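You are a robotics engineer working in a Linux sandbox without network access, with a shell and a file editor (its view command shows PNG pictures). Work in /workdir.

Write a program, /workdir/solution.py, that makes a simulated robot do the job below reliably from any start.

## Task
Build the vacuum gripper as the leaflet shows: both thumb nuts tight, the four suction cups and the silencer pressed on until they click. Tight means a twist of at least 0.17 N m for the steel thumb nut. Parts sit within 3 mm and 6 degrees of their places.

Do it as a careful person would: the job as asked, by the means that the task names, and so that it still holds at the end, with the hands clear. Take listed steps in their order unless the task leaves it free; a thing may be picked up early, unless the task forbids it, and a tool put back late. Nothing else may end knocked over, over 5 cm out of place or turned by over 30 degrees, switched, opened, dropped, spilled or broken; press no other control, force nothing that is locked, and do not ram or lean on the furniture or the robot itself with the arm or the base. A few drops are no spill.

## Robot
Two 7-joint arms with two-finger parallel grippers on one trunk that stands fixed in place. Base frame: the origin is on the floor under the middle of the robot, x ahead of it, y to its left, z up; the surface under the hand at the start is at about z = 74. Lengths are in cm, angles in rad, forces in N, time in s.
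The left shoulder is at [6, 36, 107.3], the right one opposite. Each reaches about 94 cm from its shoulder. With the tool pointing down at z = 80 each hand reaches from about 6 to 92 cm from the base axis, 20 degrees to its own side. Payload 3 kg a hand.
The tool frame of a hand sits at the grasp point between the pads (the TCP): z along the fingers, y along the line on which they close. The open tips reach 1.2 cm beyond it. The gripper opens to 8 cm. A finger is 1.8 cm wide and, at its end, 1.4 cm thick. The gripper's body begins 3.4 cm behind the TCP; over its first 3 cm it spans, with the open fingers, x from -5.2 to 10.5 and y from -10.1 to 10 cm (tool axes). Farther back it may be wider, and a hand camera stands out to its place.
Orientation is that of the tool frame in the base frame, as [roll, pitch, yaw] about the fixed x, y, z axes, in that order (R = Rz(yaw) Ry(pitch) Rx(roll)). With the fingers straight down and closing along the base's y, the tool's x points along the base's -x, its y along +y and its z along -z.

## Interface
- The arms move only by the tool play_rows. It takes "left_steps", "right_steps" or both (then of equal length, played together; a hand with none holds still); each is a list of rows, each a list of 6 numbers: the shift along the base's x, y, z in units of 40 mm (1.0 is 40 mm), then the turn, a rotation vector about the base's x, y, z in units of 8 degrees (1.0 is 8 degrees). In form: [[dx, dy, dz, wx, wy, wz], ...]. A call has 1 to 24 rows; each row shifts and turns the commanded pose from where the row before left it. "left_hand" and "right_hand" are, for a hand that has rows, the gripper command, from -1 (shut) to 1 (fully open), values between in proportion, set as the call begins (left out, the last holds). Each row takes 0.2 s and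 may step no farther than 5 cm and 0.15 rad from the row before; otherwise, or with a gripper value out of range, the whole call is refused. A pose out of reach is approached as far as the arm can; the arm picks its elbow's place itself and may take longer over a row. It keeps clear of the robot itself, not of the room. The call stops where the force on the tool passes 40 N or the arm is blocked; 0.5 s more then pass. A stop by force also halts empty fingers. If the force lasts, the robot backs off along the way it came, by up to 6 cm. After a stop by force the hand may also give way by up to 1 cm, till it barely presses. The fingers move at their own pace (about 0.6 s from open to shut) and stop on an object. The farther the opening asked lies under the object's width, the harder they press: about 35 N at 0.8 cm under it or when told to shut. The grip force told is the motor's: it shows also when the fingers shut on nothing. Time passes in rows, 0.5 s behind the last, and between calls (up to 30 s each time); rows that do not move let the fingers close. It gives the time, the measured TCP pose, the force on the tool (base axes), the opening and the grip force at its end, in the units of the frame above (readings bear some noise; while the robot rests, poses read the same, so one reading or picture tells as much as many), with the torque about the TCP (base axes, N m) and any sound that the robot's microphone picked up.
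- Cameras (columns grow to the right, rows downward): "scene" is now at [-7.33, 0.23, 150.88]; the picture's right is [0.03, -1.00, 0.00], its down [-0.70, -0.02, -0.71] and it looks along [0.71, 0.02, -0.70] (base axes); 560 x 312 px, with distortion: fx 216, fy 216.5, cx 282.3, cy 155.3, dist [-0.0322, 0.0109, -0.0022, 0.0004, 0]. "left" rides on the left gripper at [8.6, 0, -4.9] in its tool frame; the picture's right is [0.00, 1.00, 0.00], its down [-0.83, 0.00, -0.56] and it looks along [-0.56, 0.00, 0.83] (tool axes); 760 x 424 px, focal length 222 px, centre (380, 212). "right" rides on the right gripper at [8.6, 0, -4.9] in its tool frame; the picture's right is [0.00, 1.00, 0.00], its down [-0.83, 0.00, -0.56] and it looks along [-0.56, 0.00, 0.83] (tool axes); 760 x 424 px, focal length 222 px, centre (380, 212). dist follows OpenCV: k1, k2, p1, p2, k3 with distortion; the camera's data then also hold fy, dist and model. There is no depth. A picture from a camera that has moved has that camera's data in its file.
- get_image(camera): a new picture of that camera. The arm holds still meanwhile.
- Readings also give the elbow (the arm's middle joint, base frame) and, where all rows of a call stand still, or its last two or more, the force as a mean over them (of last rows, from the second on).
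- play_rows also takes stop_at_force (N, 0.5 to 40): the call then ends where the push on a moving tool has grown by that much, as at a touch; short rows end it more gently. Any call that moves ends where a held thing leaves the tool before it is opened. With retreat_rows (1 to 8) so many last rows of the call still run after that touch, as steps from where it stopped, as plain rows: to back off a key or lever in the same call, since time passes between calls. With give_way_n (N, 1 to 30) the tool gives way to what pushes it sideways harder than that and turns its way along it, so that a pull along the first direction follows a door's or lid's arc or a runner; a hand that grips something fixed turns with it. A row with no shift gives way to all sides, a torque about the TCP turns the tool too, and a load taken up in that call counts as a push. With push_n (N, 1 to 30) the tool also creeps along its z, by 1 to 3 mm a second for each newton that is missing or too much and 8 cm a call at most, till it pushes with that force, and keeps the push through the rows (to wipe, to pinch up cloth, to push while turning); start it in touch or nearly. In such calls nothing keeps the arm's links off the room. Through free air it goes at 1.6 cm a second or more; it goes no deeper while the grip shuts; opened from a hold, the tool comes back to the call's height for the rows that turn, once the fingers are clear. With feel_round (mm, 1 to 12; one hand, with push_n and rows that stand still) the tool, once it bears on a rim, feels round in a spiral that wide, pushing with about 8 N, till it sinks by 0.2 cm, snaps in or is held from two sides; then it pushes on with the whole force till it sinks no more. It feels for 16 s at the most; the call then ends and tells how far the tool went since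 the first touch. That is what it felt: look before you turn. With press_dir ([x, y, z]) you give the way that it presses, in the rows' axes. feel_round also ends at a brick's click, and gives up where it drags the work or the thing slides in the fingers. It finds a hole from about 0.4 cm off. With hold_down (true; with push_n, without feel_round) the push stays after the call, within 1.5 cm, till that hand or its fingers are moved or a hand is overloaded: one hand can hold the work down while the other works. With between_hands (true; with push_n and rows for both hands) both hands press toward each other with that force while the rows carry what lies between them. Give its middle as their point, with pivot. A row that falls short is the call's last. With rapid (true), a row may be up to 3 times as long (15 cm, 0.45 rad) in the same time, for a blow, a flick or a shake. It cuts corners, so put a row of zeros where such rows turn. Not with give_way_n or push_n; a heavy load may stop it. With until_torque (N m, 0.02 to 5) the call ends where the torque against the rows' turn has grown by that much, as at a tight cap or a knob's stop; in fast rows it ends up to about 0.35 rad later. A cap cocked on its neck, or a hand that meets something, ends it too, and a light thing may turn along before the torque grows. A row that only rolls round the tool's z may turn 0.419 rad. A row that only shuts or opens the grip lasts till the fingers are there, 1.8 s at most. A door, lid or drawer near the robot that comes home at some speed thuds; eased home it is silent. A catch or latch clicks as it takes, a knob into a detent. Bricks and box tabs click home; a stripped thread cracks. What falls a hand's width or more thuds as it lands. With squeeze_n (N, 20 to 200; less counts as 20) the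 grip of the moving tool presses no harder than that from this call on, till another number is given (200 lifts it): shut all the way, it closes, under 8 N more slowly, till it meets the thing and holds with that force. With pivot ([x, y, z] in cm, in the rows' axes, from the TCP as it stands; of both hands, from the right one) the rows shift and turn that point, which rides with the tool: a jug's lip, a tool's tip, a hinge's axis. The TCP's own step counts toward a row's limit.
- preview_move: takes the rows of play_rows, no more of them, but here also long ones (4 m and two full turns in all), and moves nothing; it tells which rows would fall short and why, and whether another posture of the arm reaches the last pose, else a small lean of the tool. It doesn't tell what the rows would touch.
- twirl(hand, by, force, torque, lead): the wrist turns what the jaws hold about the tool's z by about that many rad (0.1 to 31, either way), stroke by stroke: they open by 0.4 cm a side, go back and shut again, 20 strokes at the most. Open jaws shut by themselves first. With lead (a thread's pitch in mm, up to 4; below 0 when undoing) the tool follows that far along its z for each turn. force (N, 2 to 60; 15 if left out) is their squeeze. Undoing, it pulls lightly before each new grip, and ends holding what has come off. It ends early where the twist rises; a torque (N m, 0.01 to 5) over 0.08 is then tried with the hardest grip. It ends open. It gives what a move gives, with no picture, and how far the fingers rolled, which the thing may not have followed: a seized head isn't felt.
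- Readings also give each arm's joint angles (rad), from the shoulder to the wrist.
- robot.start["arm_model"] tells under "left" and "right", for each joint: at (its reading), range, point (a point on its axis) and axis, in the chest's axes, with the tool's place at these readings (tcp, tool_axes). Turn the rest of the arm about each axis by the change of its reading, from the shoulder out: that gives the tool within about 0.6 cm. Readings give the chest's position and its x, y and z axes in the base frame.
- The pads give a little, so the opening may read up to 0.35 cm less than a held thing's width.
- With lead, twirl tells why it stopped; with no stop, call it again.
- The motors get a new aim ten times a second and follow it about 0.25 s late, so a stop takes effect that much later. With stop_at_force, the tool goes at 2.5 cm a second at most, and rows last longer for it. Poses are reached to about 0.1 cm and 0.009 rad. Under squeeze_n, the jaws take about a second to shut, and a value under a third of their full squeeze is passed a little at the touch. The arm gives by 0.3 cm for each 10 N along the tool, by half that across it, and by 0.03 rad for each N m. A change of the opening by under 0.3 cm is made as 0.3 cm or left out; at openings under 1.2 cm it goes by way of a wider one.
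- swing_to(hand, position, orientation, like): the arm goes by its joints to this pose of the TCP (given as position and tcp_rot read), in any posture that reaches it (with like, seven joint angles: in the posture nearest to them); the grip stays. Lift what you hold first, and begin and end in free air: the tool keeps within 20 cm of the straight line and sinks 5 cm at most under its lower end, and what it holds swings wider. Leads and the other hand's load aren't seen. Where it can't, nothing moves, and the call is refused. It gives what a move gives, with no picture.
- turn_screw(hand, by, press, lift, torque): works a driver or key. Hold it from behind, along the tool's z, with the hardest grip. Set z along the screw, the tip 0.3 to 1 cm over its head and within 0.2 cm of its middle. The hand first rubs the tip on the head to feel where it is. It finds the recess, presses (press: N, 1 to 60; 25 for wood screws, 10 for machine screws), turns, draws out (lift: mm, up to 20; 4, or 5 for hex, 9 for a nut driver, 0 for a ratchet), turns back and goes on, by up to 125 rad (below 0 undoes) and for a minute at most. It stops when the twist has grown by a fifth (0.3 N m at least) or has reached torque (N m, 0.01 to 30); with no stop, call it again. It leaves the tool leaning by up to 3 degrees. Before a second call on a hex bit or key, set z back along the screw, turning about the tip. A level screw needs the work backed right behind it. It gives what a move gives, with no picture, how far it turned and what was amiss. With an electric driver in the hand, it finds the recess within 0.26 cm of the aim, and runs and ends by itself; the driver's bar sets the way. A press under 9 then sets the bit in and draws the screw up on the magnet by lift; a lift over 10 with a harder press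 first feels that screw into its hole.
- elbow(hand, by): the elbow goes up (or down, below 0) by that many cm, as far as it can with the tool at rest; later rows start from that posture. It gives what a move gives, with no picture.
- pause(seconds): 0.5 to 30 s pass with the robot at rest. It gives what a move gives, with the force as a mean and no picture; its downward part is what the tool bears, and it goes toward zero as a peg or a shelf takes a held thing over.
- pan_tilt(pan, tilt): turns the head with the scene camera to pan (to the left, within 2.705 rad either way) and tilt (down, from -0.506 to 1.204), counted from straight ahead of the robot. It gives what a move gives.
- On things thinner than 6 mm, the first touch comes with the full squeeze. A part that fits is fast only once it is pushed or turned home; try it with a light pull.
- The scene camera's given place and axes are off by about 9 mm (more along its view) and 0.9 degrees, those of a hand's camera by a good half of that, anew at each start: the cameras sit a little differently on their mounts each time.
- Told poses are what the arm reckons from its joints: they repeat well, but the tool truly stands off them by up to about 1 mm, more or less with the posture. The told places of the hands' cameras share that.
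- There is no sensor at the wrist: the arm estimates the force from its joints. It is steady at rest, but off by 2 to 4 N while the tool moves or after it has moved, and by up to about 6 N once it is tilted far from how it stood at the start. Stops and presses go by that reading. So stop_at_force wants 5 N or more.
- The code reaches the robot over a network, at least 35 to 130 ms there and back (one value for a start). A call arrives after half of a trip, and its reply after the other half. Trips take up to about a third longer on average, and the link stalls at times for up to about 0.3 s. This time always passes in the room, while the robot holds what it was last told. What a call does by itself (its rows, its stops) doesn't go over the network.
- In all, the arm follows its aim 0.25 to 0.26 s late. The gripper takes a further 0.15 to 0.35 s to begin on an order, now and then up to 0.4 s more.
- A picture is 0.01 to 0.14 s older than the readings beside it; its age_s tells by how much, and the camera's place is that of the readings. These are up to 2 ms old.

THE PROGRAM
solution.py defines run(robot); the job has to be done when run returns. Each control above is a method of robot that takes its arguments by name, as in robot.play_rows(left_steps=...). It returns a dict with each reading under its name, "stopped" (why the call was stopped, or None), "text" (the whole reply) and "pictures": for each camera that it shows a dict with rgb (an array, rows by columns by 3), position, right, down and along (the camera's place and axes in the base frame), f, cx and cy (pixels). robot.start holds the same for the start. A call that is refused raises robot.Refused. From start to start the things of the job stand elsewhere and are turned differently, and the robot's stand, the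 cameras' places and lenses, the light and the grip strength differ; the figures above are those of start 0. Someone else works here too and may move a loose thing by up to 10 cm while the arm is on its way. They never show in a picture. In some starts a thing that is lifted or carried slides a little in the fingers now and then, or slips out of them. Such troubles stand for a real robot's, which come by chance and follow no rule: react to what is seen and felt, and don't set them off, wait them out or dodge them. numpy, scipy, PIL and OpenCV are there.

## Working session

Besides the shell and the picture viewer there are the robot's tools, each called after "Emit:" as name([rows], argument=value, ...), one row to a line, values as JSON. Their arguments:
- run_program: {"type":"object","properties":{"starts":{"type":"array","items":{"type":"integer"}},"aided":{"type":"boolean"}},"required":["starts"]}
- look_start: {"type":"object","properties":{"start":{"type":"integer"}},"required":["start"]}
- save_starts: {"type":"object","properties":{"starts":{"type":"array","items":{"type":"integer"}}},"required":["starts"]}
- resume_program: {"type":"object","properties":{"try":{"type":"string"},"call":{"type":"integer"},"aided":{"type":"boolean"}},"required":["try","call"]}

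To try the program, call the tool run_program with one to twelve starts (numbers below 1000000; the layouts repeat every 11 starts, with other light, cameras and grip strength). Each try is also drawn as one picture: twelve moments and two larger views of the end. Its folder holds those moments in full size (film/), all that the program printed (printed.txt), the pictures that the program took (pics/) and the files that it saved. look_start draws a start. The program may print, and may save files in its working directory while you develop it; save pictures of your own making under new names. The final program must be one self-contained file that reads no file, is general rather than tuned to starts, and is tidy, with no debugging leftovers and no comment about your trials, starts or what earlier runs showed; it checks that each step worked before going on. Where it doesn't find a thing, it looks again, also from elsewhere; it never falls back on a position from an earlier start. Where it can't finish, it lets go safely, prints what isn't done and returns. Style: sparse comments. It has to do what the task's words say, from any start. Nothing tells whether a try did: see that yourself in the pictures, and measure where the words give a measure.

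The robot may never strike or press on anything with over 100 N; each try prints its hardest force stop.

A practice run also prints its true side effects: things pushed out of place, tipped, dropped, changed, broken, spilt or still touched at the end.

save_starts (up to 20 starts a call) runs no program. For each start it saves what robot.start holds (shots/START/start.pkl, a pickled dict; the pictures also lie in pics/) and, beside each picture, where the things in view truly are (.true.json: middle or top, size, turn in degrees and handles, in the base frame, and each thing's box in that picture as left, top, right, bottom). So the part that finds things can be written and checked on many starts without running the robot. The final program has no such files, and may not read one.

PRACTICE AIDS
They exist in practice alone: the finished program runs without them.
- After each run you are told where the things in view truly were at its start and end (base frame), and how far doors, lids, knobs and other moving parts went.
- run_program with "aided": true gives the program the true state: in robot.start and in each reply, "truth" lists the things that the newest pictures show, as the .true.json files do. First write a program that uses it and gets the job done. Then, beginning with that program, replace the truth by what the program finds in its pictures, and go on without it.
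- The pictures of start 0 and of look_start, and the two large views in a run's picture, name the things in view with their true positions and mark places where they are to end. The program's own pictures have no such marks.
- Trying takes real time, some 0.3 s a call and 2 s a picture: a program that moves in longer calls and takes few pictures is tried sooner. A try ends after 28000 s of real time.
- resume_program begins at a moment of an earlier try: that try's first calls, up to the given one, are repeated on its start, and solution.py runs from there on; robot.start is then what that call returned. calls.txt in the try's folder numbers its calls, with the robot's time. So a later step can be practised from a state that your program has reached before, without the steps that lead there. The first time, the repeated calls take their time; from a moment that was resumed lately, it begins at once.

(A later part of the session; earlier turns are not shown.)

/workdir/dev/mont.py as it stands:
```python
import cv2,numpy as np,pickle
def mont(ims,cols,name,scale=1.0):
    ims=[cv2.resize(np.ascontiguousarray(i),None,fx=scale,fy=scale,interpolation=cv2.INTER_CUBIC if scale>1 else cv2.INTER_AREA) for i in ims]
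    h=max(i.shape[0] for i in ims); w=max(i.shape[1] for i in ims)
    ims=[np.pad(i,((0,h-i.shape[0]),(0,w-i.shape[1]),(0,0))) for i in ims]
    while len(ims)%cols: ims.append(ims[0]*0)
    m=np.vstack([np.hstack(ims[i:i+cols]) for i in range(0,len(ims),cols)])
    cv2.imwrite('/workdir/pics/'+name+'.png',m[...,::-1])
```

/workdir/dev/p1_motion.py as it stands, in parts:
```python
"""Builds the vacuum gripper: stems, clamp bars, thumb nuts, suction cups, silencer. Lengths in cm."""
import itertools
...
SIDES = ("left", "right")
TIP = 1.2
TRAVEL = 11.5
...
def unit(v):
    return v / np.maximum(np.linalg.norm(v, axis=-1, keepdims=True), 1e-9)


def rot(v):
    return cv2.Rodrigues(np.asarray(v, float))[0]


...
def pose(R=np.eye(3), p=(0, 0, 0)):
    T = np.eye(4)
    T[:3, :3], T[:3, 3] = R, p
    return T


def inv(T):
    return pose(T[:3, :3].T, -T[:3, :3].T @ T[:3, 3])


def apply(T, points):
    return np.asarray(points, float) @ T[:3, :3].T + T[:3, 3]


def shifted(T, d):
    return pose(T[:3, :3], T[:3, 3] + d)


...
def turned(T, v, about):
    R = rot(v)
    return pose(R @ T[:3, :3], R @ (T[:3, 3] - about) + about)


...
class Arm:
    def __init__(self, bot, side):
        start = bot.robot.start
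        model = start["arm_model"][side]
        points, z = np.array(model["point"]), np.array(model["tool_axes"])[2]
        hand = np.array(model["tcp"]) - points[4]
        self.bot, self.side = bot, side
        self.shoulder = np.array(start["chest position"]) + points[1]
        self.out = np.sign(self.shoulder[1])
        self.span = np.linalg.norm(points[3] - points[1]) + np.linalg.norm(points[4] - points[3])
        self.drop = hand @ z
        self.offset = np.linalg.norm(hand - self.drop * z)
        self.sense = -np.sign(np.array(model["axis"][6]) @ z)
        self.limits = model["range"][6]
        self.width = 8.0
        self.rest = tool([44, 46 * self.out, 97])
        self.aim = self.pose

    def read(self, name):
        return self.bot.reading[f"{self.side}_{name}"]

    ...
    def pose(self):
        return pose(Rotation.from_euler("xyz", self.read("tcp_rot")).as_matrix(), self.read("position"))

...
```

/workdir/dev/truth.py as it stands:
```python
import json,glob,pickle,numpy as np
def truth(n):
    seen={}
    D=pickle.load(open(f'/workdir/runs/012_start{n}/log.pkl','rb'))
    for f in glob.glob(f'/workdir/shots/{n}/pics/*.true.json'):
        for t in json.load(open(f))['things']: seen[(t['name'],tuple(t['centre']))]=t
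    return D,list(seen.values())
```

View /workdir/pics/c1.png

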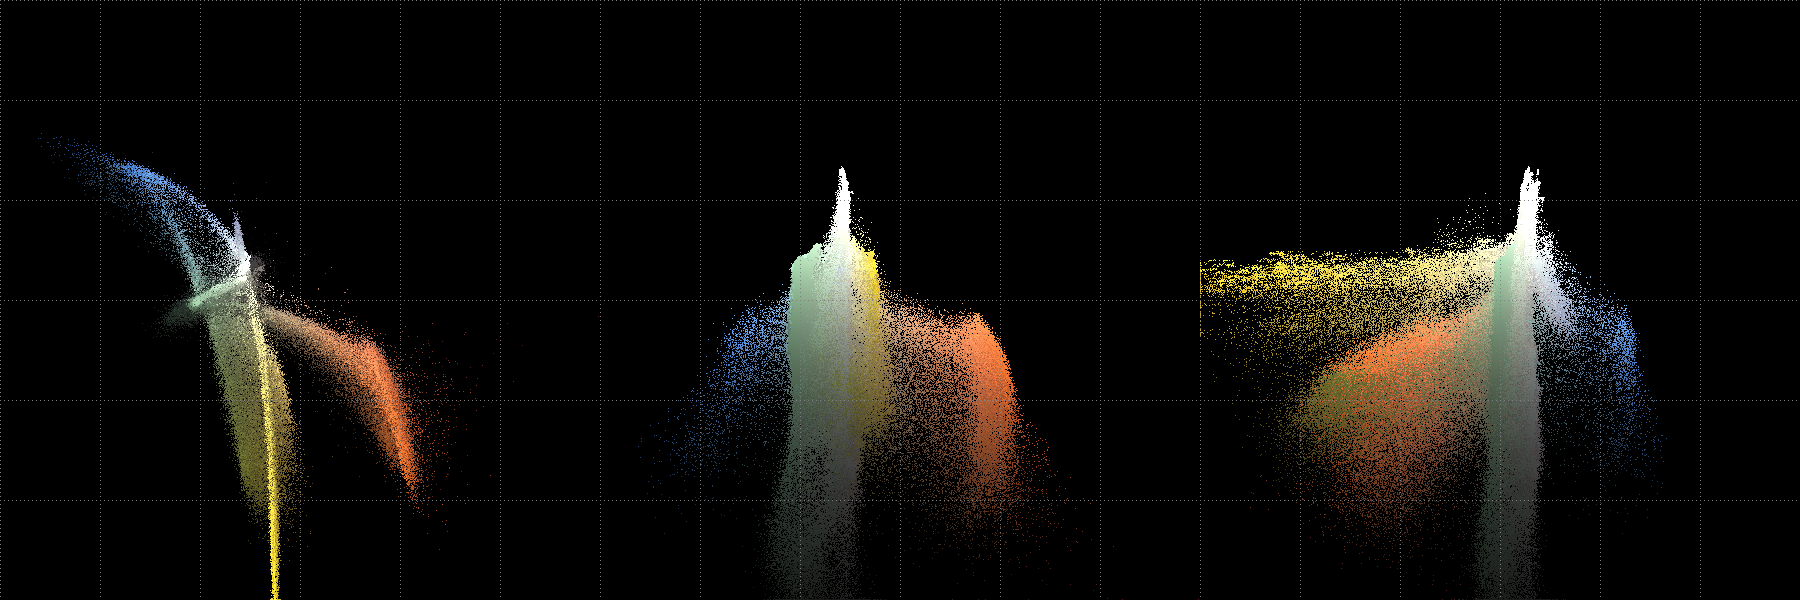

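```bash
cd /workdir/dev; cat > p2_shapes.py <<'E'


# ---------------------------------------------------------------- shapes

SOCKETS = [(x, y) for y in (-2.9, 2.9) for x in (-4.6, 4.6)]
STUDS = [(0, -2.9), (0, 2.9)]
PORT = (8.16, 0)
DECK = 1.8
ROUND = np.linspace(0, 2 * np.pi, 32, endpoint=False)


def radial(angles):
    return np.stack([np.cos(angles), np.sin(angles), 0 * angles], -1)


def grid(*axes):
    return np.stack(np.meshgrid(*axes, indexing="ij"), -1)


def box_distance(boxes, p):
    """Distance from points p to the nearest box (rows of low and high corner); below 0 inside."""
    nearest = np.inf
    for box in boxes:
        d = np.maximum(box[:3] - p, p - box[3:])
        outside = np.sqrt((np.maximum(d, 0) ** 2).sum(-1))
        nearest = np.minimum(nearest, np.where(outside > 0, outside, d.max(-1)))
    return nearest


def line_edges(a, b, n1, n2, crease=False, spacing=0.25):
    """Edge samples as rows of point, step along the edge, both faces' normals and crease flag."""
    n = max(1, int(round(np.linalg.norm(b - a) / spacing)))
    return np.array([np.r_[a + (b - a) * f, (b - a) / n, n1, n2, crease] for f in (np.arange(n) + 0.5) / n])


def ring_edges(r, centre, n1=(0, 1), n2=(1, 0), crease=True):
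    u = radial(ROUND)
    step = np.cross(Z, u) * r * ROUND[1]
    return np.c_[centre + r * u, step, n1[0] * u + n1[1] * Z, n2[0] * u + n2[1] * Z, np.full(len(u), crease)]


def outline_edges(corners, z, crease):
    corners = [np.array([x, y, z]) for x, y in corners]
    return np.vstack([line_edges(a, b, Z if z else -Z, unit(np.cross(b - a, Z)), crease)
                      for a, b in zip(corners, corners[1:] + corners[:1])])


class Shape:
    """A solid given by boxes or by a turned profile of (radius, height) pairs."""

    def __init__(self, boxes=(), profile=(), edges=None):
        self.boxes, self.profile = np.array(boxes, float), np.array(profile, float)
        if len(profile):
            r, h = self.profile.max(0)
            self.low, self.high = np.array([-r, -r, 0]), np.array([r, r, h])
        else:
            self.low, self.high = self.boxes[:, :3].min(0), self.boxes[:, 3:].max(0)
        self.middle, self.radius = (self.low + self.high) / 2, np.linalg.norm(self.high - self.low) / 2
        self.edges = self.turned_edges() if edges is None else edges

    def turned_edges(self):
        points = np.vstack([[0, 0], self.profile, [0, self.high[2]]])
        normals = unit(np.diff(points, axis=0)[:, ::-1] * [1, -1])
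        rows = []
        for k, (r, z) in enumerate(self.profile):
            (r1, z1), (r2, z2) = normals[k], normals[k + 1]
            if r1 * z2 - z1 * r2 > 0:
                rows.append(ring_edges(r, z * Z, normals[k], normals[k + 1], False))
            far, top = points[k + 2]
            if top > z:
                rows += [line_edges(r * u + z * Z, far * u + top * Z, r2 * v + z2 * Z, r2 * w + z2 * Z)
                         for u, v, w in zip(*(radial(ROUND + d * ROUND[1]) for d in (0, -0.5, 0.5)))]
        return np.vstack(rows)

    def distance(self, p):
        if not len(self.profile):
            return box_distance(self.boxes, p)
        radius = np.interp(p[..., 2], self.profile[:, 1], self.profile[:, 0])
        return np.maximum(np.hypot(p[..., 0], p[..., 1]) - radius, abs(p[..., 2] - self.middle[2]) - self.middle[2])

    def layer(self, inner, outer, spacing):
        """Points whose distance from the surface lies between inner and outer."""
        axes = [m + spacing * np.arange(-n, n + 1) for m, n in
                zip(self.middle, ((self.high - self.middle + max(outer, 0)) // spacing).astype(int))]
        p = grid(*axes).reshape(-1, 3)
        d = self.distance(p)
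        return p[(d > inner) & (d <= outer)]


def manifold_shape():
    outline = [(-6.2, -4.5), (6.2, -4.5), (6.2, -1.6), (9.8, -1.6), (9.8, 1.6), (6.2, 1.6), (6.2, 4.5), (-6.2, 4.5)]
    boxes = [(-6.2, -4.5, 0, 6.2, 4.5, DECK), (6.2, -1.6, 0, 9.8, 1.6, DECK)]
    boxes += [(x - 0.3, y - 0.3, DECK, x + 0.3, y + 0.3, 4.4) for x, y in STUDS]
    edges = [outline_edges(outline, DECK, True), ring_edges(0.34, (*PORT, DECK))]
    edges += [ring_edges(0.89, (x, y, DECK)) for x, y in SOCKETS]
    return Shape(boxes, edges=np.vstack(edges))


def bar_shape():
    outline = [(-5.9, -1.1), (5.9, -1.1), (5.9, 1.1), (-5.9, 1.1)]
    edges = [outline_edges(outline, z, False) for z in (0, 1)]
    edges += [ring_edges(r, (x, 0, 1)) for x, r in ((-4.6, 0.66), (0, 0.37), (4.6, 0.66))]
    return Shape([(-5.9, -1.1, 0, 5.9, 1.1, 1)], edges=np.vstack(edges))


def hand_boxes(opening):
    """Fingers, body, camera and wrist flange in the tool frame."""
    w = opening / 2
    finger = np.array([(-0.9, w, -0.6, 0.9, w + 1.45, TIP), (-1.0, w, -1.5, 1.0, w + 1.95, -0.6),
                       (-1.1, w, -3.4, 1.1, w + 2.65, -1.5)])
    body = [(-2.2, -10.2, -4.6, 2.2, 10.2, -3.4), (-3.2, -10.2, -11, 3.2, 10.2, -4.6), (-5.3, -2.2, -9, -3, 2.2, -4.8),
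            (3, -1.6, -11, 11, 1.6, -3.8), (-4.5, -4.5, -16, 4.5, 4.5, -11)]
    return np.vstack([finger, finger[:, [0, 4, 2, 3, 1, 5]] * [1, -1, 1, 1, -1, 1], body])


SHAPES = {
    "manifold": manifold_shape(),
    "bar": bar_shape(),
    "stem": Shape(profile=[(0.79, 0), (0.79, 0.8), (0.6, 0.8), (0.6, 3.3), (0.39, 3.3), (0.39, 3.95), (0.3, 4.3)]),
    "cup": Shape(profile=[(0.72, 0), (0.72, 1.1), (1.03, 1.33), (0.62, 1.67), (1.2, 2.2)]),
    "silencer": Shape(profile=[(0.29, 0), (0.29, 1.2), (0.75, 1.2), (0.75, 3.3)]),
    "nut": Shape(profile=[(1.25, 0), (1.25, 1.4)], edges=np.vstack([ring_edges(r, 1.4 * Z) for r in (1.25, 0.32)])),
}
CLOUDS = {kind: shape.layer(-0.3, 0.12, 0.25 if len(shape.profile) else 0.3)[::3] for kind, shape in SHAPES.items()}


class Thing:
    def __init__(self, kind, T):
        self.kind, self.T, self.shape = kind, T, SHAPES[kind]
        self.support = 0.0

    @property
    def middle(self):
        return apply(self.T, self.shape.middle)

    @property
    def cloud(self):
        return apply(self.T, CLOUDS[self.kind])

    @property
    def upright(self):
        return self.T[2, 2] > 0.95

    def distance(self, points):
        return self.shape.distance(apply(inv(self.T), points))
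E
cat > p3_vision.py <<'E'


# ---------------------------------------------------------------- pictures

CONTRAST = {"stem": (-0.7, 0, 0.7), "cup": (-0.7, 0.5, 0.2), "silencer": (-0.3, 1, -0.7), "bar": (0, 1, 0)}
MOUNT_SPREAD = np.array([0.35] * 3 + [0.01] * 3)
FLAT = (0.5, 0.5, 0, 0, 0, 0.2)
FREE = (0.5, 0.5, 0.5, 0.3, 0.3, 0.3)


class Camera:
    """What is learnt about a hand camera: its mounting error and the table's colour in it."""

    def __init__(self):
        self.error, self.table = np.zeros(6), None
        self.certainty = np.diag(MOUNT_SPREAD ** -2.0)


class View:
    def __init__(self, picture, camera, hand, opening):
        self.camera, self.hand, self.fingers = camera, hand, hand_boxes(opening)[:6]
        self.told = pose(np.column_stack([picture[k] for k in ("right", "down", "along")]), picture["position"])
        self.f, self.centre = picture["f"], np.array([picture["cx"], picture["cy"]]) - 0.5
        self.image = cv2.GaussianBlur(picture["rgb"].astype(np.float32), (0, 0), 0.5)
        self.masks = self.classify()

    @property
    def T(self):
        return self.told @ pose(rot(self.camera.error[3:]), self.camera.error[:3])

    def project(self, points):
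        c = apply(inv(self.T), points)
        return self.f * c[..., :2] / np.maximum(c[..., 2:], 0.5) + self.centre, c

    def back_project(self, pixels, z):
        T = self.T
        rays = np.c_[(pixels - self.centre) / self.f, np.ones(len(pixels))] @ T[:3, :3].T
        return T[:3, 3] + rays * ((z - T[2, 3]) / np.minimum(rays[:, 2], -1e-3))[:, None]

    def sample(self, image, pixels):
        """Values at the nearest pixels; 0 outside the picture."""
        x, y = (np.clip(pixels[..., k] + 0.5, 0, image.shape[1 - k] - 1).astype(int) for k in (0, 1))
        return image[y, x] * self.usable[y, x]

    def classify(self):
        usable = np.zeros(self.image.shape[:2], np.uint8)
        usable[3:-3, 3:-3] = 1
        for box in self.fingers:
            corners = grid(*zip(box[:3] - [0.3, 0.3, 1.5], box[3:] + [0.6, 0.3, 0.3])).reshape(-1, 3)
            cv2.fillConvexPoly(usable, cv2.convexHull(self.project(apply(self.hand, corners))[0].astype(np.int32)), 0)
        usable[-12:] = 0
        self.usable = usable > 0
        log = np.log(cv2.GaussianBlur(self.image, (0, 0), 0.6) + 6)
        log[..., [0, 2]] -= log[..., 1:2]
        if self.camera.table is None:
            pixels = self.project(grid(np.arange(58, 92), np.arange(-40, 40), [TABLE]).reshape(-1, 3))[0]
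            self.camera.table = np.median(log[tuple(pixels[self.sample(usable, pixels) > 0].astype(int).T[::-1])], 0)
        red, light, blue = np.moveaxis(log - self.camera.table, -1, 0)
        other = (red + blue > 0.17) | (abs(red - blue) > 0.17) | (light < -1.2)
        return {"any": other, "cup": red > 0.5, "stem": (blue < -0.2) & (red < 0.5) & (red - blue > 0.3) & (light < 0.05),
                "silencer": (blue - red > 0.22) & (blue > 0.25), "bar": other & (light < -0.3) & (abs(red - blue) < 0.2)}

    def outline(self, thing, others):
        """The visible edge samples of a thing: points, pixels, outward normals, weights, crease flags."""
        R, eye, rows = thing.T[:3, :3], self.T[:3, 3], thing.shape.edges
        points = apply(thing.T, rows[:, :3])
        sight = unit(eye - points)
        front1, front2 = (((rows[:, k:k + 3] @ R.T) * sight).sum(1) > 0 for k in (6, 9))
        crease = rows[:, 12] > 0
        pixels, c = self.project(points)
        size = self.image.shape[1::-1]
        keep = np.where(crease, front1, front1 != front2) & (c[:, 2] > 3) & \
            ((pixels > 8) & (pixels < np.array(size) - 14)).all(1)
        rows, points, sight, pixels, crease = rows[keep], points[keep], sight[keep], pixels[keep], crease[keep]
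        out = unit(rows[:, 6:9] + rows[:, 9:12]) @ R.T
        ray = points[:, None] + sight[:, None] * np.arange(0.3, 12, 0.3)[:, None]
        keep = box_distance(self.fingers, apply(inv(self.hand), ray)).min(1, initial=9) > 0.25
        for other in others:
            if other is not thing and np.linalg.norm(other.middle - thing.middle) < 8 + other.shape.radius + thing.shape.radius:
                keep &= other.distance(ray).min(1, initial=9) > 0.08
        if len(thing.shape.profile):
            side = unit(out - sight * (out * sight).sum(1, keepdims=True))
            ray = (points + 0.07 * side)[:, None] + sight[:, None] * np.arange(-4, 4, 0.15)[:, None]
            keep &= crease | (thing.distance(ray).min(1, initial=9) > 0)
        step = self.project(points + rows[:, 3:6] @ R.T)[0] - pixels
        normal = unit(step[:, ::-1] * [1, -1])
        across = np.cross(rows[:, 3:6] @ R.T, sight)
        across *= np.sign((across * out).sum(1))[:, None]
        normal *= np.where(((self.project(points + 0.05 * unit(across))[0] - pixels) * normal).sum(1) < 0, -1, 1)[:, None]
        weight = np.minimum(np.linalg.norm(step, axis=1) / 4, 1)
        return [a[keep] for a in (points, pixels, normal, weight, crease)]

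    def edge_offsets(self, kind, pixels, normals, crease, reach):
        """How far along the normals the picture's edges lie, and how clear they are."""
        t = np.arange(-reach - 1, reach + 1.01, 0.25)
        at = (pixels[:, None] + t[:, None] * normals[:, None]).astype(np.float32)
        profile = cv2.remap(self.image, at[..., 0], at[..., 1], cv2.INTER_CUBIC)
        slope, t = (profile[:, 6:] - profile[:, :-6]) * np.exp(4.8 - self.camera.table[1]), t[3:-3]
        strength = np.linalg.norm(slope, axis=2)
        if kind in CONTRAST:
            strength = np.where(crease[:, None], strength, np.maximum(slope @ CONTRAST[kind], 0))
        n, j = np.arange(len(pixels)), (strength * np.exp(-0.5 * (t / reach) ** 2)).argmax(1)
        for _ in range(3):
            j = np.clip(j, 1, len(t) - 2)
            j = j + (strength[n, j + 1] > strength[n, j]) - 1 * (strength[n, j - 1] > strength[n, j])
        inside = (j > 0) & (j < len(t) - 1)
        j = np.clip(j, 1, len(t) - 2)
        a, b, c = (strength[n, j + d] for d in (-1, 0, 1))
        offset = t[j] + 0.25 * np.clip(0.5 * (a - c) / np.minimum(a - 2 * b + c, -1e-3), -1, 1)
        return offset, inside * np.clip((b - 3) / 10, 0, 1)


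def fit(views, spreads, others=(), reaches=(5, 4, 3, 2, 2), calibrate=False, axes=np.eye(3)):
    """Moves things till their outlines lie on the pictures' edges; spreads gives each one's freedom."""
    things = list(spreads)
    cameras = list({id(v.camera): v.camera for v in views}.values()) if calibrate else []
    everything = things + [t for t in others if t not in spreads]
    size = 6 * (len(things) + len(cameras))
    moved, prior = np.zeros(size), np.zeros((size, size))
    blocks = [slice(k, k + 6) for k in range(0, size, 6)]
    for block, known in zip(blocks, [np.diag(np.maximum(s, 1e-5) ** -2.0) for s in spreads.values()] +
                            [c.certainty for c in cameras]):
        prior[block, block] = known
    for reach in reaches:
        H, g = prior.copy(), prior @ moved
        for k, thing in enumerate(things):
            good = total = 0.0
            for view in views:
                T = view.T
                if np.linalg.norm(thing.middle - T[:3, 3]) > 40:
                    continue
                points, pixels, normals, weight, crease = view.outline(thing, everything)
                if len(points) < 6:
                    continue
                offset, clear = view.edge_offsets(thing.kind, pixels, normals, crease, reach)
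                good, total = good + (weight * clear) @ (abs(offset) < 1.1), total + weight.sum()
                c = view.project(points)[1]
                pull = np.c_[normals, -(normals * c[:, :2]).sum(1) / c[:, 2]] * view.f / c[:, 2:]
                world = pull @ T[:3, :3].T
                J, index = np.c_[world @ axes, np.cross(points - thing.middle, world) @ axes], np.r_[blocks[k]]
                if calibrate:
                    J = np.c_[J, -pull, -np.cross(c, pull)]
                    index = np.r_[index, blocks[len(things) + cameras.index(view.camera)]]
                w = weight * clear / (1 + (2.5 * offset / reach) ** 2) ** 2
                w *= min(1.0, 60 / max(w.sum(), 1))
                H[np.ix_(index, index)] += (J.T * w) @ J
                g[index] -= (J.T * w) @ offset
            thing.support = good / (total + 3)
        step = np.linalg.solve(H, -g)
        moved += step
        for thing, block in zip(things, blocks):
            thing.T = shifted(turned(thing.T, axes @ step[block][3:], thing.middle), axes @ step[block][:3])
        for camera, block in zip(cameras, blocks[len(things):]):
            camera.error += step[block]
    for camera, block in zip(cameras, blocks[len(things):]):
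        camera.certainty = np.linalg.inv(np.linalg.inv(H)[block, block])


def align_cameras(views):
    """First guess of the mounting errors: coloured parts must lie in the same place in all views."""
    cameras = list({id(v.camera): v.camera for v in views}.values())
    blobs = []
    for view in views:
        found = []
        for label, (kind, height) in enumerate((("cup", 1.25), ("stem", 1.6), ("silencer", 0.75))):
            mask = cv2.morphologyEx((view.masks[kind] & view.usable).astype(np.uint8), cv2.MORPH_CLOSE, np.ones((4, 4)))
            _, _, stats, centres = cv2.connectedComponentsWithStats(mask)
            for area, pixel in zip(stats[1:, 4], centres[1:] - 0.5):
                p = view.back_project(pixel[None], TABLE + height)[0]
                far = np.linalg.norm(p - view.T[:3, 3])
                if 54 < p[0] < 95 and far < 42 and 1.0 < area * (far / view.f) ** 2 < 30:
                    found.append((*pixel, TABLE + height, label))
        blobs.append(np.array(found).reshape(-1, 4))
    label = np.concatenate([b[:, 3] for b in blobs])
    source = np.concatenate([np.full(len(b), k) for k, b in enumerate(blobs)])

    def places(x):
        for camera, error in zip(cameras, x.reshape(-1, 6)):
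            camera.error = error * MOUNT_SPREAD
        return np.vstack([v.back_project(b[:, :2], b[:, 2])[:, :2] for v, b in zip(views, blobs)])

    x = np.zeros(6 * len(cameras))
    for spread in (1.0, 0.6, 0.3):
        p = places(x)
        near = np.linalg.norm(p[:, None] - p, axis=2) < 2.5 * spread
        i, j = np.nonzero(near & (label[:, None] == label) & (source[:, None] < source))
        x = least_squares(lambda x: np.r_[np.subtract(*places(x)[[i, j]]).ravel() * 2 / spread, x], x,
                          loss="cauchy", max_nfev=15).x
    places(x)


def evidence(views, kinds, points):
    """For each kind, the share of the views in which the points look like it (nan where unseen)."""
    total, sums = 1e-9, [0.0] * len(kinds)
    for view in views:
        pixels, c = view.project(points)
        w = view.sample(view.usable, pixels) * (c[..., 2] > 3) * (20 / np.maximum(np.linalg.norm(c, axis=-1), 20)) ** 2
        total = total + w
        sums = [s + w * view.sample(view.masks[kind], pixels) for s, kind in zip(sums, kinds)]
    return [np.where(total > 0.15, s / total, np.nan).astype(np.float32) for s in sums]
E
cat > p4_find.py <<'E'


# ---------------------------------------------------------------- finding things

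CELL = 0.25
CELLS = grid(np.arange(50, 106, CELL), np.arange(-64, 64, CELL), [TABLE])[:, :, 0]


def rest_poses(kind):
    """The ways in which a turned part can lie on a level top, with its middle over the origin."""
    shape = SHAPES[kind]
    slant = {"cup": 1.36, "stem": 1.65}.get(kind, np.pi / 2)
    turns = [np.eye(3), rot(X * np.pi)] + [rot(Z * a) @ rot(Y * slant) for a in ROUND[::2]]
    rim = np.vstack([r * radial(ROUND) + z * Z for r, z in shape.profile])
    return [pose(R, [*-(R @ shape.middle)[:2], -(rim @ R[2]).min()]) for R in turns]


def find_flat(views, kind, count, known):
    """Places where the top face of a manifold, bar or nut stands out against the table."""
    shape, height = SHAPES[kind], {"manifold": DECK, "bar": 1.0, "nut": 1.4}[kind]
    kinds = ["any", "bar", "cup", "stem", "silencer"]
    solid, dark, *colours = (np.nan_to_num(e) for e in evidence(views, kinds, CELLS + height * Z))
    inner = {"manifold": solid ** 2, "bar": solid * (solid + dark) / 2, "nut": solid ** 2 - 2 * sum(colours)}[kind]
    outer = solid ** 2
    for thing in known:
        near = np.linalg.norm(CELLS[..., :2] - thing.middle[:2], axis=2) < thing.shape.radius + 1
        gap = np.full(solid.shape, 9.0)
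        gap[near] = thing.distance(CELLS[near] + (thing.middle[2] - TABLE) * Z * (thing.kind != "manifold") + 0.01 * Z)
        inner, outer = np.where(gap < 0.1, 0, inner), np.where(gap < 0.5, 0.3, outer)
    n = int((np.hypot(*np.maximum(shape.high, -shape.low)[:2]) + 1.2) / CELL)
    patch = grid(*[CELL * np.arange(-n, n + 1)] * 2, [0.5])[:, :, 0]
    angles = np.arange(0, {"manifold": 2 * np.pi, "bar": np.pi, "nut": 0.01}[kind], np.radians(4))
    best, heading = np.full(solid.shape, -1.0), np.zeros(solid.shape)
    for angle in angles:
        d = shape.distance(patch @ rot(Z * angle))
        face, ring = d < -0.15, (d > 0.2) & (d < 0.8)
        score = cv2.filter2D(inner.astype(np.float32), -1, face / face.sum()) - \
            cv2.filter2D(outer.astype(np.float32), -1, ring / ring.sum())
        heading[score > best] = angle
        best = np.maximum(best, score)
    found = []
    for _ in range(count):
        k = np.unravel_index(best.argmax(), best.shape)
        if best[k] < 0.3:
            break
        found.append(Thing(kind, pose(rot(Z * heading[k]), CELLS[k])))
        found[-1].score = best[k]
        best[found[-1].distance(CELLS + 0.5 * Z) < 1.0] = -1
    return found


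def find_coloured(views, kind, count, known):
    """Stems, cups or silencers, each with the way it lies."""
    shape, spacing, found = SHAPES[kind], 0.2, []
    cells = np.stack([CELLS[::2, ::2] + h * Z for h in (0.8, 1.7, 2.6)])
    heat = np.nan_to_num(evidence(views, [kind], cells)[0])
    heat = ndimage.uniform_filter(heat, (1, 2, 2)) + heat
    core, shell = shape.layer(-9, -0.12, 0.3), shape.layer(0.15, 0.5, 0.4)
    shifts = grid(*[np.arange(-1.6, 1.7, spacing)] * 2, [0, 0.9, 1.8]).reshape(-1, 3)
    for thing in known:
        if thing.kind == kind:
            heat[thing.distance(cells) < 1.2] = 0
    while len(found) < count and heat.max() > 0.7:
        spot = cells[np.unravel_index(heat.argmax(), heat.shape)] * [1, 1, 0] + TABLE * Z
        low = spot - [4.6, 4.6, 0.8]
        block = np.nan_to_num(evidence(views, [kind], low + grid(*(spacing * np.arange(n) for n in (47, 47, 40))))[0])
        options = []
        for T in rest_poses(kind):
            inside, around = (block[tuple(np.rint((spot - low + shifts[:, None] + apply(T, p)) / spacing).astype(int).T)]
                              for p in (core, shell))
            score = inside.mean(0) - around.mean(0) - 0.03 * shifts[:, 2]
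            options.append(Thing(kind, shifted(T, spot + shifts[score.argmax()])))
            options[-1].score = score.max()
        options = sorted(options, key=lambda t: -t.score)[:5]
        for thing in options:
            fit(views, {thing: (0.3, 0.3, 0.1, 0.05, 0.05, 0.2)}, known + found, reaches=(4, 3, 2))
        thing = max(options, key=lambda t: t.support + t.score)
        heat[(thing.distance(cells) < 0.9) | (np.linalg.norm((cells - spot)[..., :2], axis=-1) < 1.1)] = 0
        thing.options = options
        if thing.support > 0.25:
            found.append(thing)
    return found
E
sed -i 's/^TIP = 1.2/TABLE = 74.0\nTIP = 1.2/' p1_motion.py
cat > lib.py <<'E'
import glob,time,pickle,sys
exec(''.join(open(f).read() for f in sorted(glob.glob('/workdir/dev/p[1-4]_*.py'))))
from truth import truth
from mont import mont
np.set_printoptions(precision=2,suppress=True,linewidth=200)
def load(n):
    D,T=truth(n); cams={s:Camera() for s in SIDES}
    return [View(l['pic'],cams[l['side']],l['pose'],l['opening']) for l in D['log']],cams,T
E
cat > t1.py <<'E'
from lib import *
ims=[]
for n in map(int,sys.argv[1:]):
    t=time.time(); views,cams,T=load(n); t1=time.time(); align_cameras(views); t2=time.time()
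    print(n,[c.error*[1,1,1,100,100,100] for c in cams.values()],t1-t,t2-t1)
    e=[np.nan_to_num(x) for x in evidence(views,['any','cup','stem','silencer','bar'],CELLS+1.3*Z)]
    im=np.stack([e[0]*.5+e[1]*.5+e[2]*.5-e[3]*.5-e[4]*.3,e[0]*.5-e[1]*.3+e[2]*.5-e[3]*.3-e[4]*.1,e[0]*.5-e[1]*.5-e[2]*.5+e[3]*.5-e[4]*.3],-1)
    ims.append((np.clip(im,0,1)*255).astype('u1')[::-1,::-1])
mont(ims,3,'t1',1.2)
ims=[]
for v in views[:4]:
    im=v.image.copy(); im[~v.usable]*=[1,.5,1]; im[v.masks['any']]+=[30,0,30]; ims.append(np.clip(im,0,255).astype('u1'))
mont(ims,2,'t2')
E
python3 t1.py 0 1 2 3 4 5 6 7 8 9 10
```

```text
0 [array([ 0.27, -0.13, -0.34,  0.01,  0.91,  0.05]), array([ 0.2 ,  0.06, -0.39,  0.19,  0.34,  0.32])] 0.7688345909118652 0.5612766742706299
1 [array([-0.52,  0.28,  0.28,  1.27,  2.35,  2.99]), array([-0.06, -0.1 ,  0.53, -0.58,  0.3 ,  1.06])] 0.8513069152832031 0.817206859588623
2 [array([ 0.55,  0.32,  0.55,  0.55, -0.69,  0.78]), array([-0.4 ,  0.15,  0.16,  0.18,  0.51, -0.16])] 0.24446845054626465 0.6935486793518066
3 [array([ 0.41, -0.08,  0.15,  0.5 , -0.15,  0.97]), array([ 0.15, -0.04,  0.5 ,  0.47, -0.25, -0.94])] 0.2705695629119873 0.6691577434539795
4 [array([-0.1 ,  0.28,  0.34,  0.27,  0.66, -0.84]), array([-0.36,  0.01,  0.67,  0.25, -0.25,  0.11])] 0.2624986171722412 0.5776770114898682
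5 [array([ 0.38,  0.29,  0.53, -0.24, -1.42, -0.56]), array([-0.05,  0.14,  0.66, -0.16,  0.43,  0.5 ])] 0.2616405487060547 0.5767514705657959
6 [array([ 0.04,  0.44, -0.4 , -0.04,  0.47,  1.25]), array([-0.07,  0.07, -0.11,  1.17,  0.7 , -0.7 ])] 0.2600831985473633 0.6550278663635254
7 [array([-0.47, -0.23,  0.25,  0.95,  1.15,  0.06]), array([-0.08,  0.19, -1.03,  0.97,  0.24, -1.03])] 0.27057456970214844 0.600212574005127
8 [array([ 0.07,  0.49, -0.92,  1.07,  0.37,  0.59]), array([-0.65, -0.32,  0.2 ,  0.7 ,  0.56,  1.5 ])] 0.29210877418518066 0.4992361068725586
9 [array([-0.68,  0.53, -0.33,  0.96,  0.57,  0.22]), array([-0.  ,  0.45, -1.41,  0.9 , -0.39,  0.61])] 0.37486886978149414 0.6841332912445068
10 [array([-0.53,  0.44,  0.23,  0.24,  0.31,  0.26]), array([-0.24, -0.45,  0.01, -0.6 ,  0.4 , -0.09])] 0.2483510971069336 0.49715757369995117
```

View /workdir/pics/t1.png

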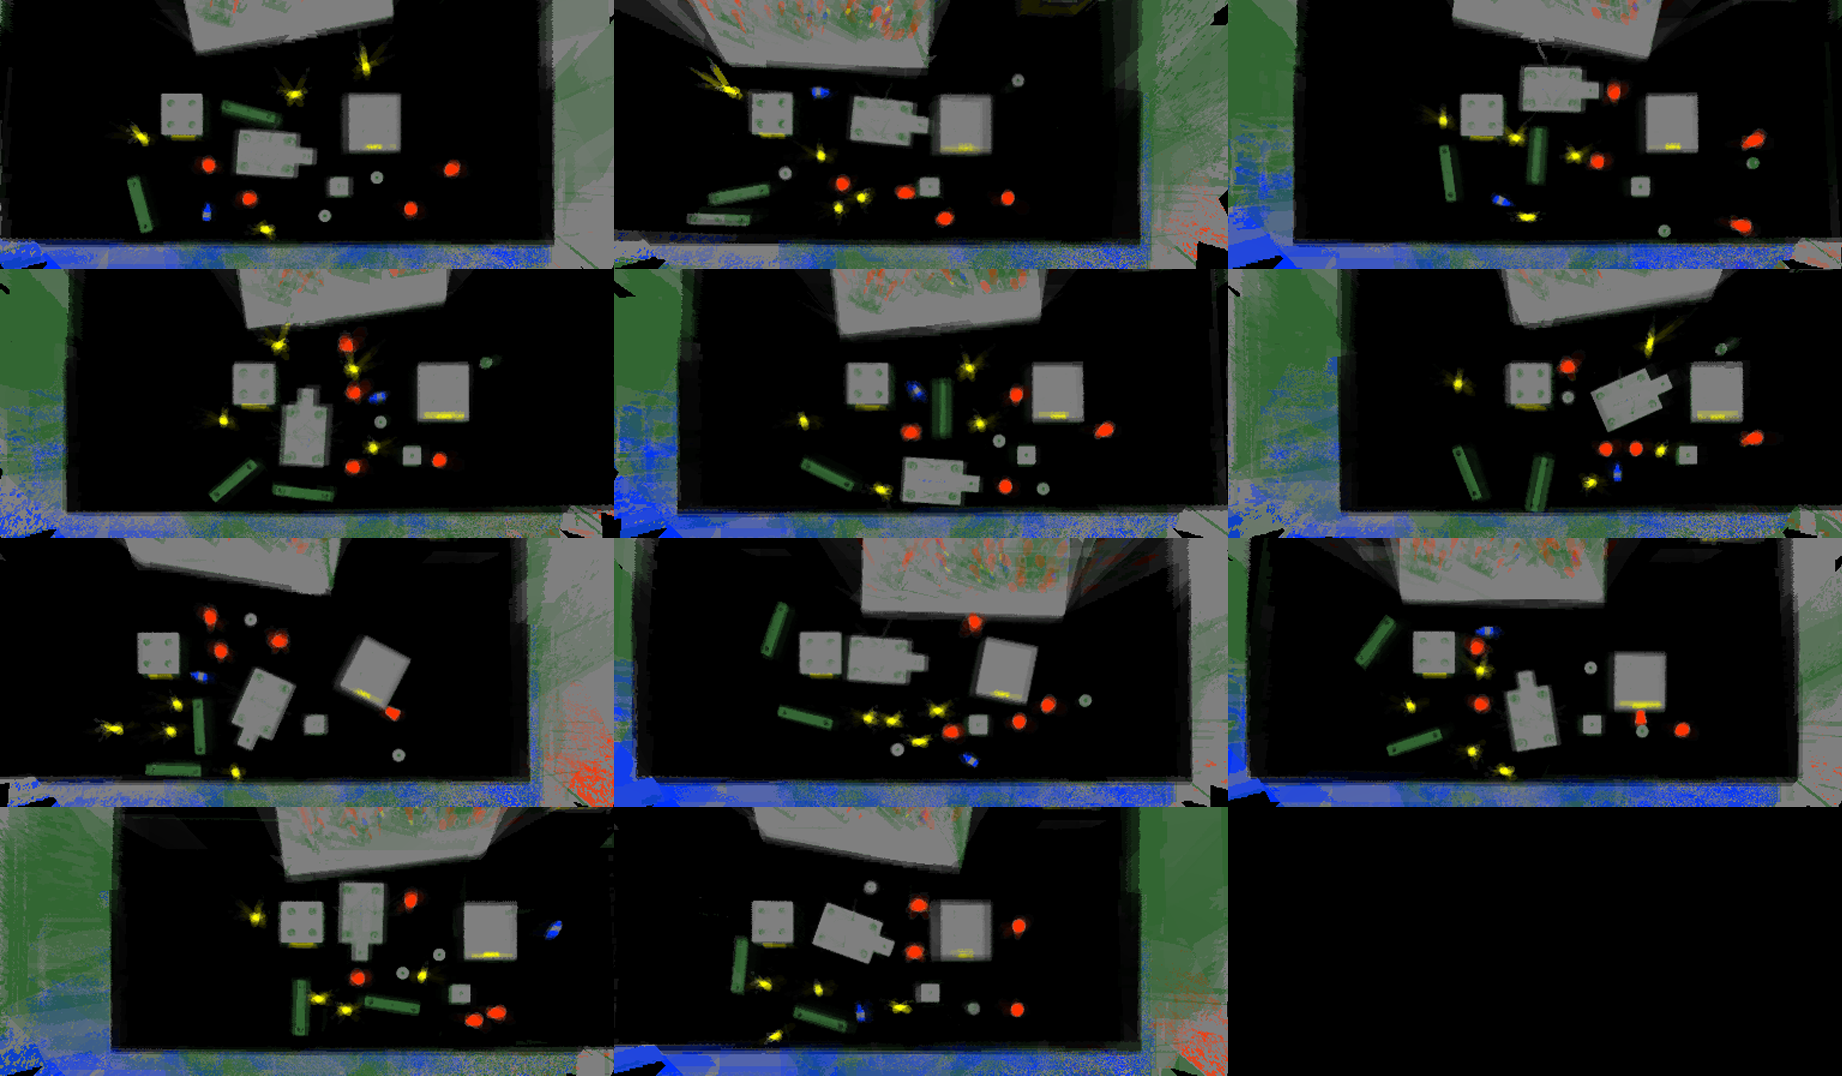

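View /workdir/pics/t2.png

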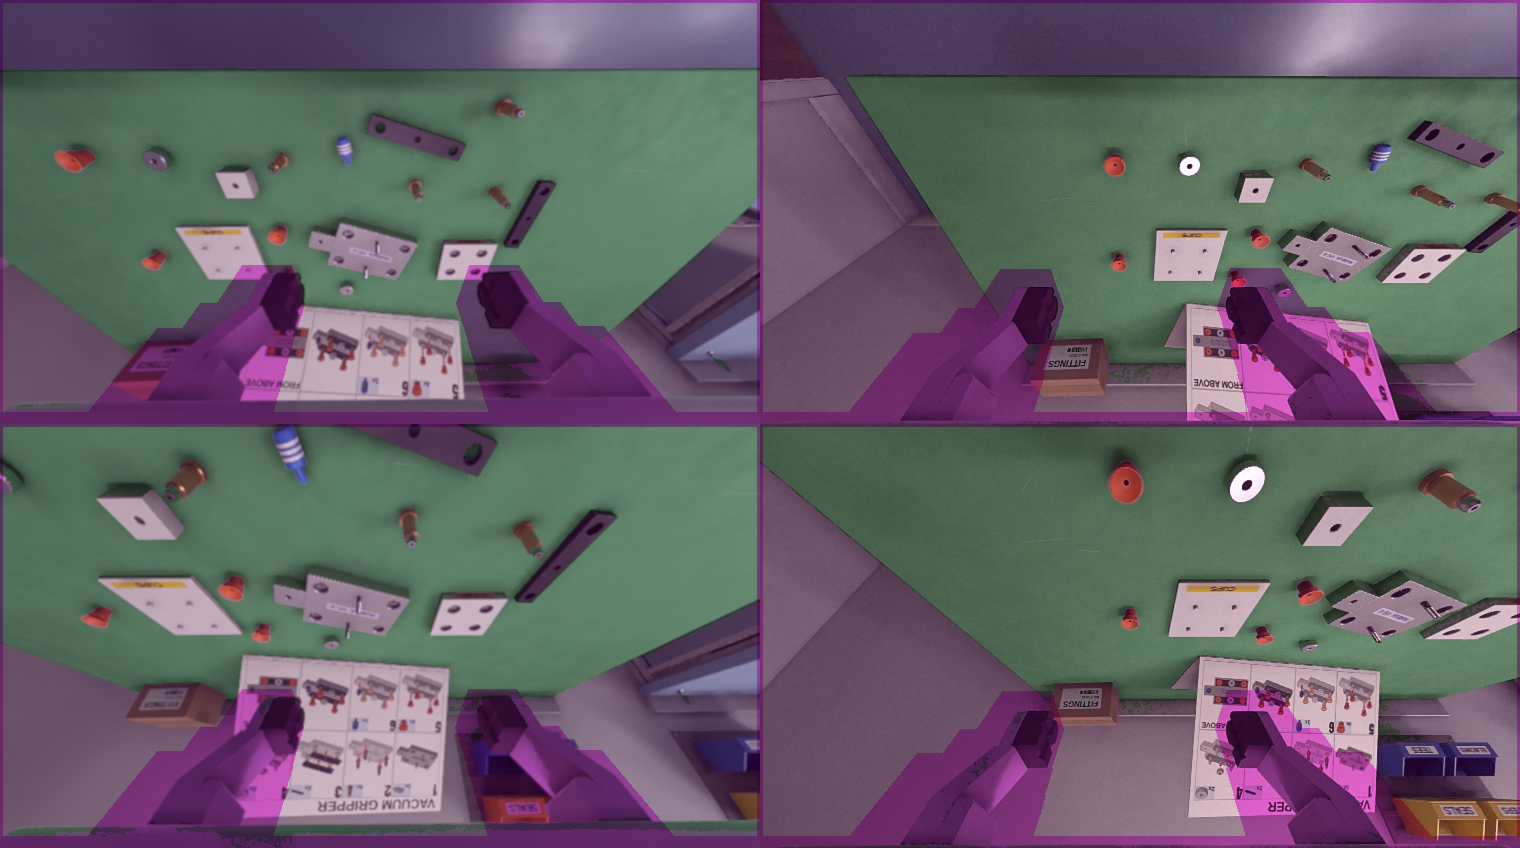

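```bash
cd /workdir/dev; cat > t2.py <<'E'
from lib import *
NAMES={'manifold':'manifold','stem':'cup stem','bar':'bar','nut':'nut','cup':'suction','silencer':'cartridge'}
def compare(things,T):
    out=[]
    for kind in NAMES:
        tr=[t for t in T if NAMES[kind] in t['name']]; mine=[t for t in things if t.kind==kind]
        s=f'{kind}({len(mine)}/{len(tr)}):'
        for t in mine:
            m=t.middle; b=min(tr,key=lambda b:np.linalg.norm(b['centre'][:2]-m[:2])); d=m-b['centre']
            tilt=np.degrees(np.arccos(np.clip(t.T[2,2],-1,1)))
            yaw=np.degrees(np.arctan2(t.T[1,0],t.T[0,0]))-b['yaw'] if kind in('bar','manifold') else np.degrees(np.arctan2(t.T[1,2],t.T[0,2]))-b['yaw']-90 if kind=='silencer' else 0
            s+=f" [{d[0]:.2f} {d[1]:.2f} {d[2]:.2f}"+(f" t{tilt:.0f}/{b['tilt']}" if tilt>3 or b['tilt']>3 else '')+(f" y{(yaw+90)%180-90 if kind=='bar' else yaw%360 if kind=='silencer' else (yaw+180)%360-180:.1f}" if yaw else '')+f" s{t.score:.2f}/{t.support:.2f}]"
        out.append(s)
    return '\n  '.join(out)
if __name__=='__main__':
  for n in map(int,sys.argv[1:]):
    views,cams,T=load(n); t0=time.time(); align_cameras(views)
    things=find_flat(views,'manifold',1,[]); things+=find_flat(views,'bar',2,things); things+=find_flat(views,'nut',2,things); t1=time.time()
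    fit(views,{t:FLAT for t in things},calibrate=True); t2=time.time()
    for k,c in (('stem',4),('cup',4),('silencer',1)): things+=find_coloured(views,k,c,things)
    t3=time.time()
    for c in cams.values(): c.certainty=np.diag(MOUNT_SPREAD**-2.)
    fit(views,{t:FLAT for t in things},calibrate=True,reaches=(3,2,2)); t4=time.time()
    print(n,[c.error*[1,1,1,100,100,100] for c in cams.values()],np.diff([t0,t1,t2,t3,t4]))
    print('  '+compare(things,T))
E
python3 t2.py 0 6 7 8
```

```text
0 [array([ 0.26, -0.11, -0.26, -0.17,  1.13, -0.1 ]), array([ 0.21,  0.05, -0.2 ,  0.26,  0.53,  0.42])] [10.07  1.56  9.43  2.01]
  manifold(1/1): [0.01 -0.14 -0.00 y0.1 s0.97/0.96]
  stem(4/4): [0.07 -0.04 0.11 s0.66/0.72] [0.12 -0.03 0.11 s0.63/0.59] [0.12 -0.08 0.12 s0.62/0.75] [0.01 -0.05 0.17 s0.59/0.66]
  bar(2/2): [0.05 -0.04 -0.00 y-0.3 s0.90/0.97] [0.03 -0.11 -0.00 y0.4 s0.82/0.93]
  nut(2/2): [0.08 -0.05 0.00 s0.99/0.91] [-0.01 -0.08 -0.00 s0.98/0.98]
  cup(4/4): [-0.17 -0.13 0.76 t78/0 s0.61/0.31] [-0.06 -0.10 0.72 t77/0 s0.58/0.31] [-0.04 -0.40 -0.18 t78/0 s0.57/0.37] [0.43 0.02 0.76 t78/0 s0.59/0.34]
  silencer(1/1): [0.51 -0.12 0.94 t177/90 y51.2 s0.58/0.27]
6 [array([ 0.03,  0.33, -0.52, -0.68,  0.76,  1.2 ]), array([ 0.07, -0.21, -0.13,  0.36,  0.37, -0.69])] [ 9.86  1.69 10.03  2.19]
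  manifold(1/1): [-0.09 -0.16 -0.00 y-0.1 s0.98/0.96]
  stem(4/4): [-0.13 -0.11 0.15 s0.60/0.66] [-0.13 -0.06 0.08 s0.62/0.64] [-0.12 -0.17 0.16 s0.57/0.69] [-0.13 -0.20 0.11 s0.53/0.59]
  bar(2/2): [-0.10 -0.15 0.00 y-0.1 s0.90/0.93] [-0.05 -0.15 0.00 y-0.2 s0.88/0.98]
  nut(2/2): [0.01 -0.04 -0.00 s0.97/0.96] [-0.02 -0.07 -0.00 s0.93/0.91]
  cup(4/4): [-0.03 -0.01 0.11 t79/78 s0.63/0.95] [-0.13 -0.12 0.78 t79/0 s0.59/0.34] [-0.04 -0.10 0.05 s0.56/0.79] [0.13 -0.01 0.77 t80/0 s0.61/0.32]
  silencer(1/1): [-0.05 -0.15 0.07 t90/90 y21.9 s0.43/0.34]
7 [array([-0.04, -0.26,  0.21,  1.06,  0.21, -0.28]), array([-0.11,  0.19, -0.8 ,  1.09,  0.53, -0.95])] [10.74  1.81 84.22  2.11]
  manifold(1/1): [-0.06 -0.14 -0.00 y0.2 s0.94/0.92]
  stem(4/4): [-0.08 -0.14 0.13 s0.62/0.41] [-0.07 -0.07 0.14 s0.64/0.50] [-0.04 -0.09 0.13 s0.65/0.49] [-0.11 -0.14 0.13 s0.61/0.55]
  bar(2/2): [-0.04 -0.09 0.00 y-0.2 s0.91/0.97] [-0.12 -0.09 -0.00 y-0.2 s0.85/0.89]
  nut(2/2): [-0.03 -0.16 -0.00 s0.99/0.94] [0.11 -0.02 0.00 s0.94/0.83]
  cup(4/4): [-0.04 -0.24 0.80 t78/0 s0.55/0.30] [-0.20 -0.28 0.76 t78/0 s0.58/0.36] [0.41 -0.23 0.77 t78/0 s0.61/0.42] [-0.13 -0.21 -0.13 t77/180 s0.57/0.42]
  silencer(1/1): [0.02 -0.23 0.01 t91/90 y20.6 s0.47/0.35]
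8 [array([ 0.17,  0.22, -0.84,  0.32,  0.32,  0.34]), array([-0.41, -0.24, -0.04,  0.24, -0.1 ,  0.59])] [ 9.06  1.3  15.56  1.87]
  manifold(1/1): [-0.01 -0.10 -0.00 y0.1 s0.97/0.92]
  stem(4/4): [0.00 -0.07 0.12 s0.60/0.58] [13.94 -27.62 -1.32 t93/0 s0.52/0.40] [-0.02 -0.07 0.19 s0.63/0.61] [-0.03 -0.09 0.13 s0.55/0.58]
  bar(2/2): [-0.04 0.02 0.00 y-0.4 s0.91/0.97] [-0.07 -0.09 0.00 y-0.7 s0.78/0.54]
  nut(2/2): [-0.05 -0.08 -0.00 s0.96/0.98] [-0.08 -0.08 -0.00 s0.83/0.98]
  cup(4/4): [-0.25 -0.23 -0.16 t78/0 s0.61/0.40] [-0.06 -0.04 0.01 t79/78 s0.62/0.91] [0.08 -0.14 0.72 t78/0 s0.57/0.36] [0.32 -0.13 0.78 t78/0 s0.58/0.34]
  silencer(1/1): [0.15 -0.22 0.03 t90/90 y22.0 s0.42/0.32]
```

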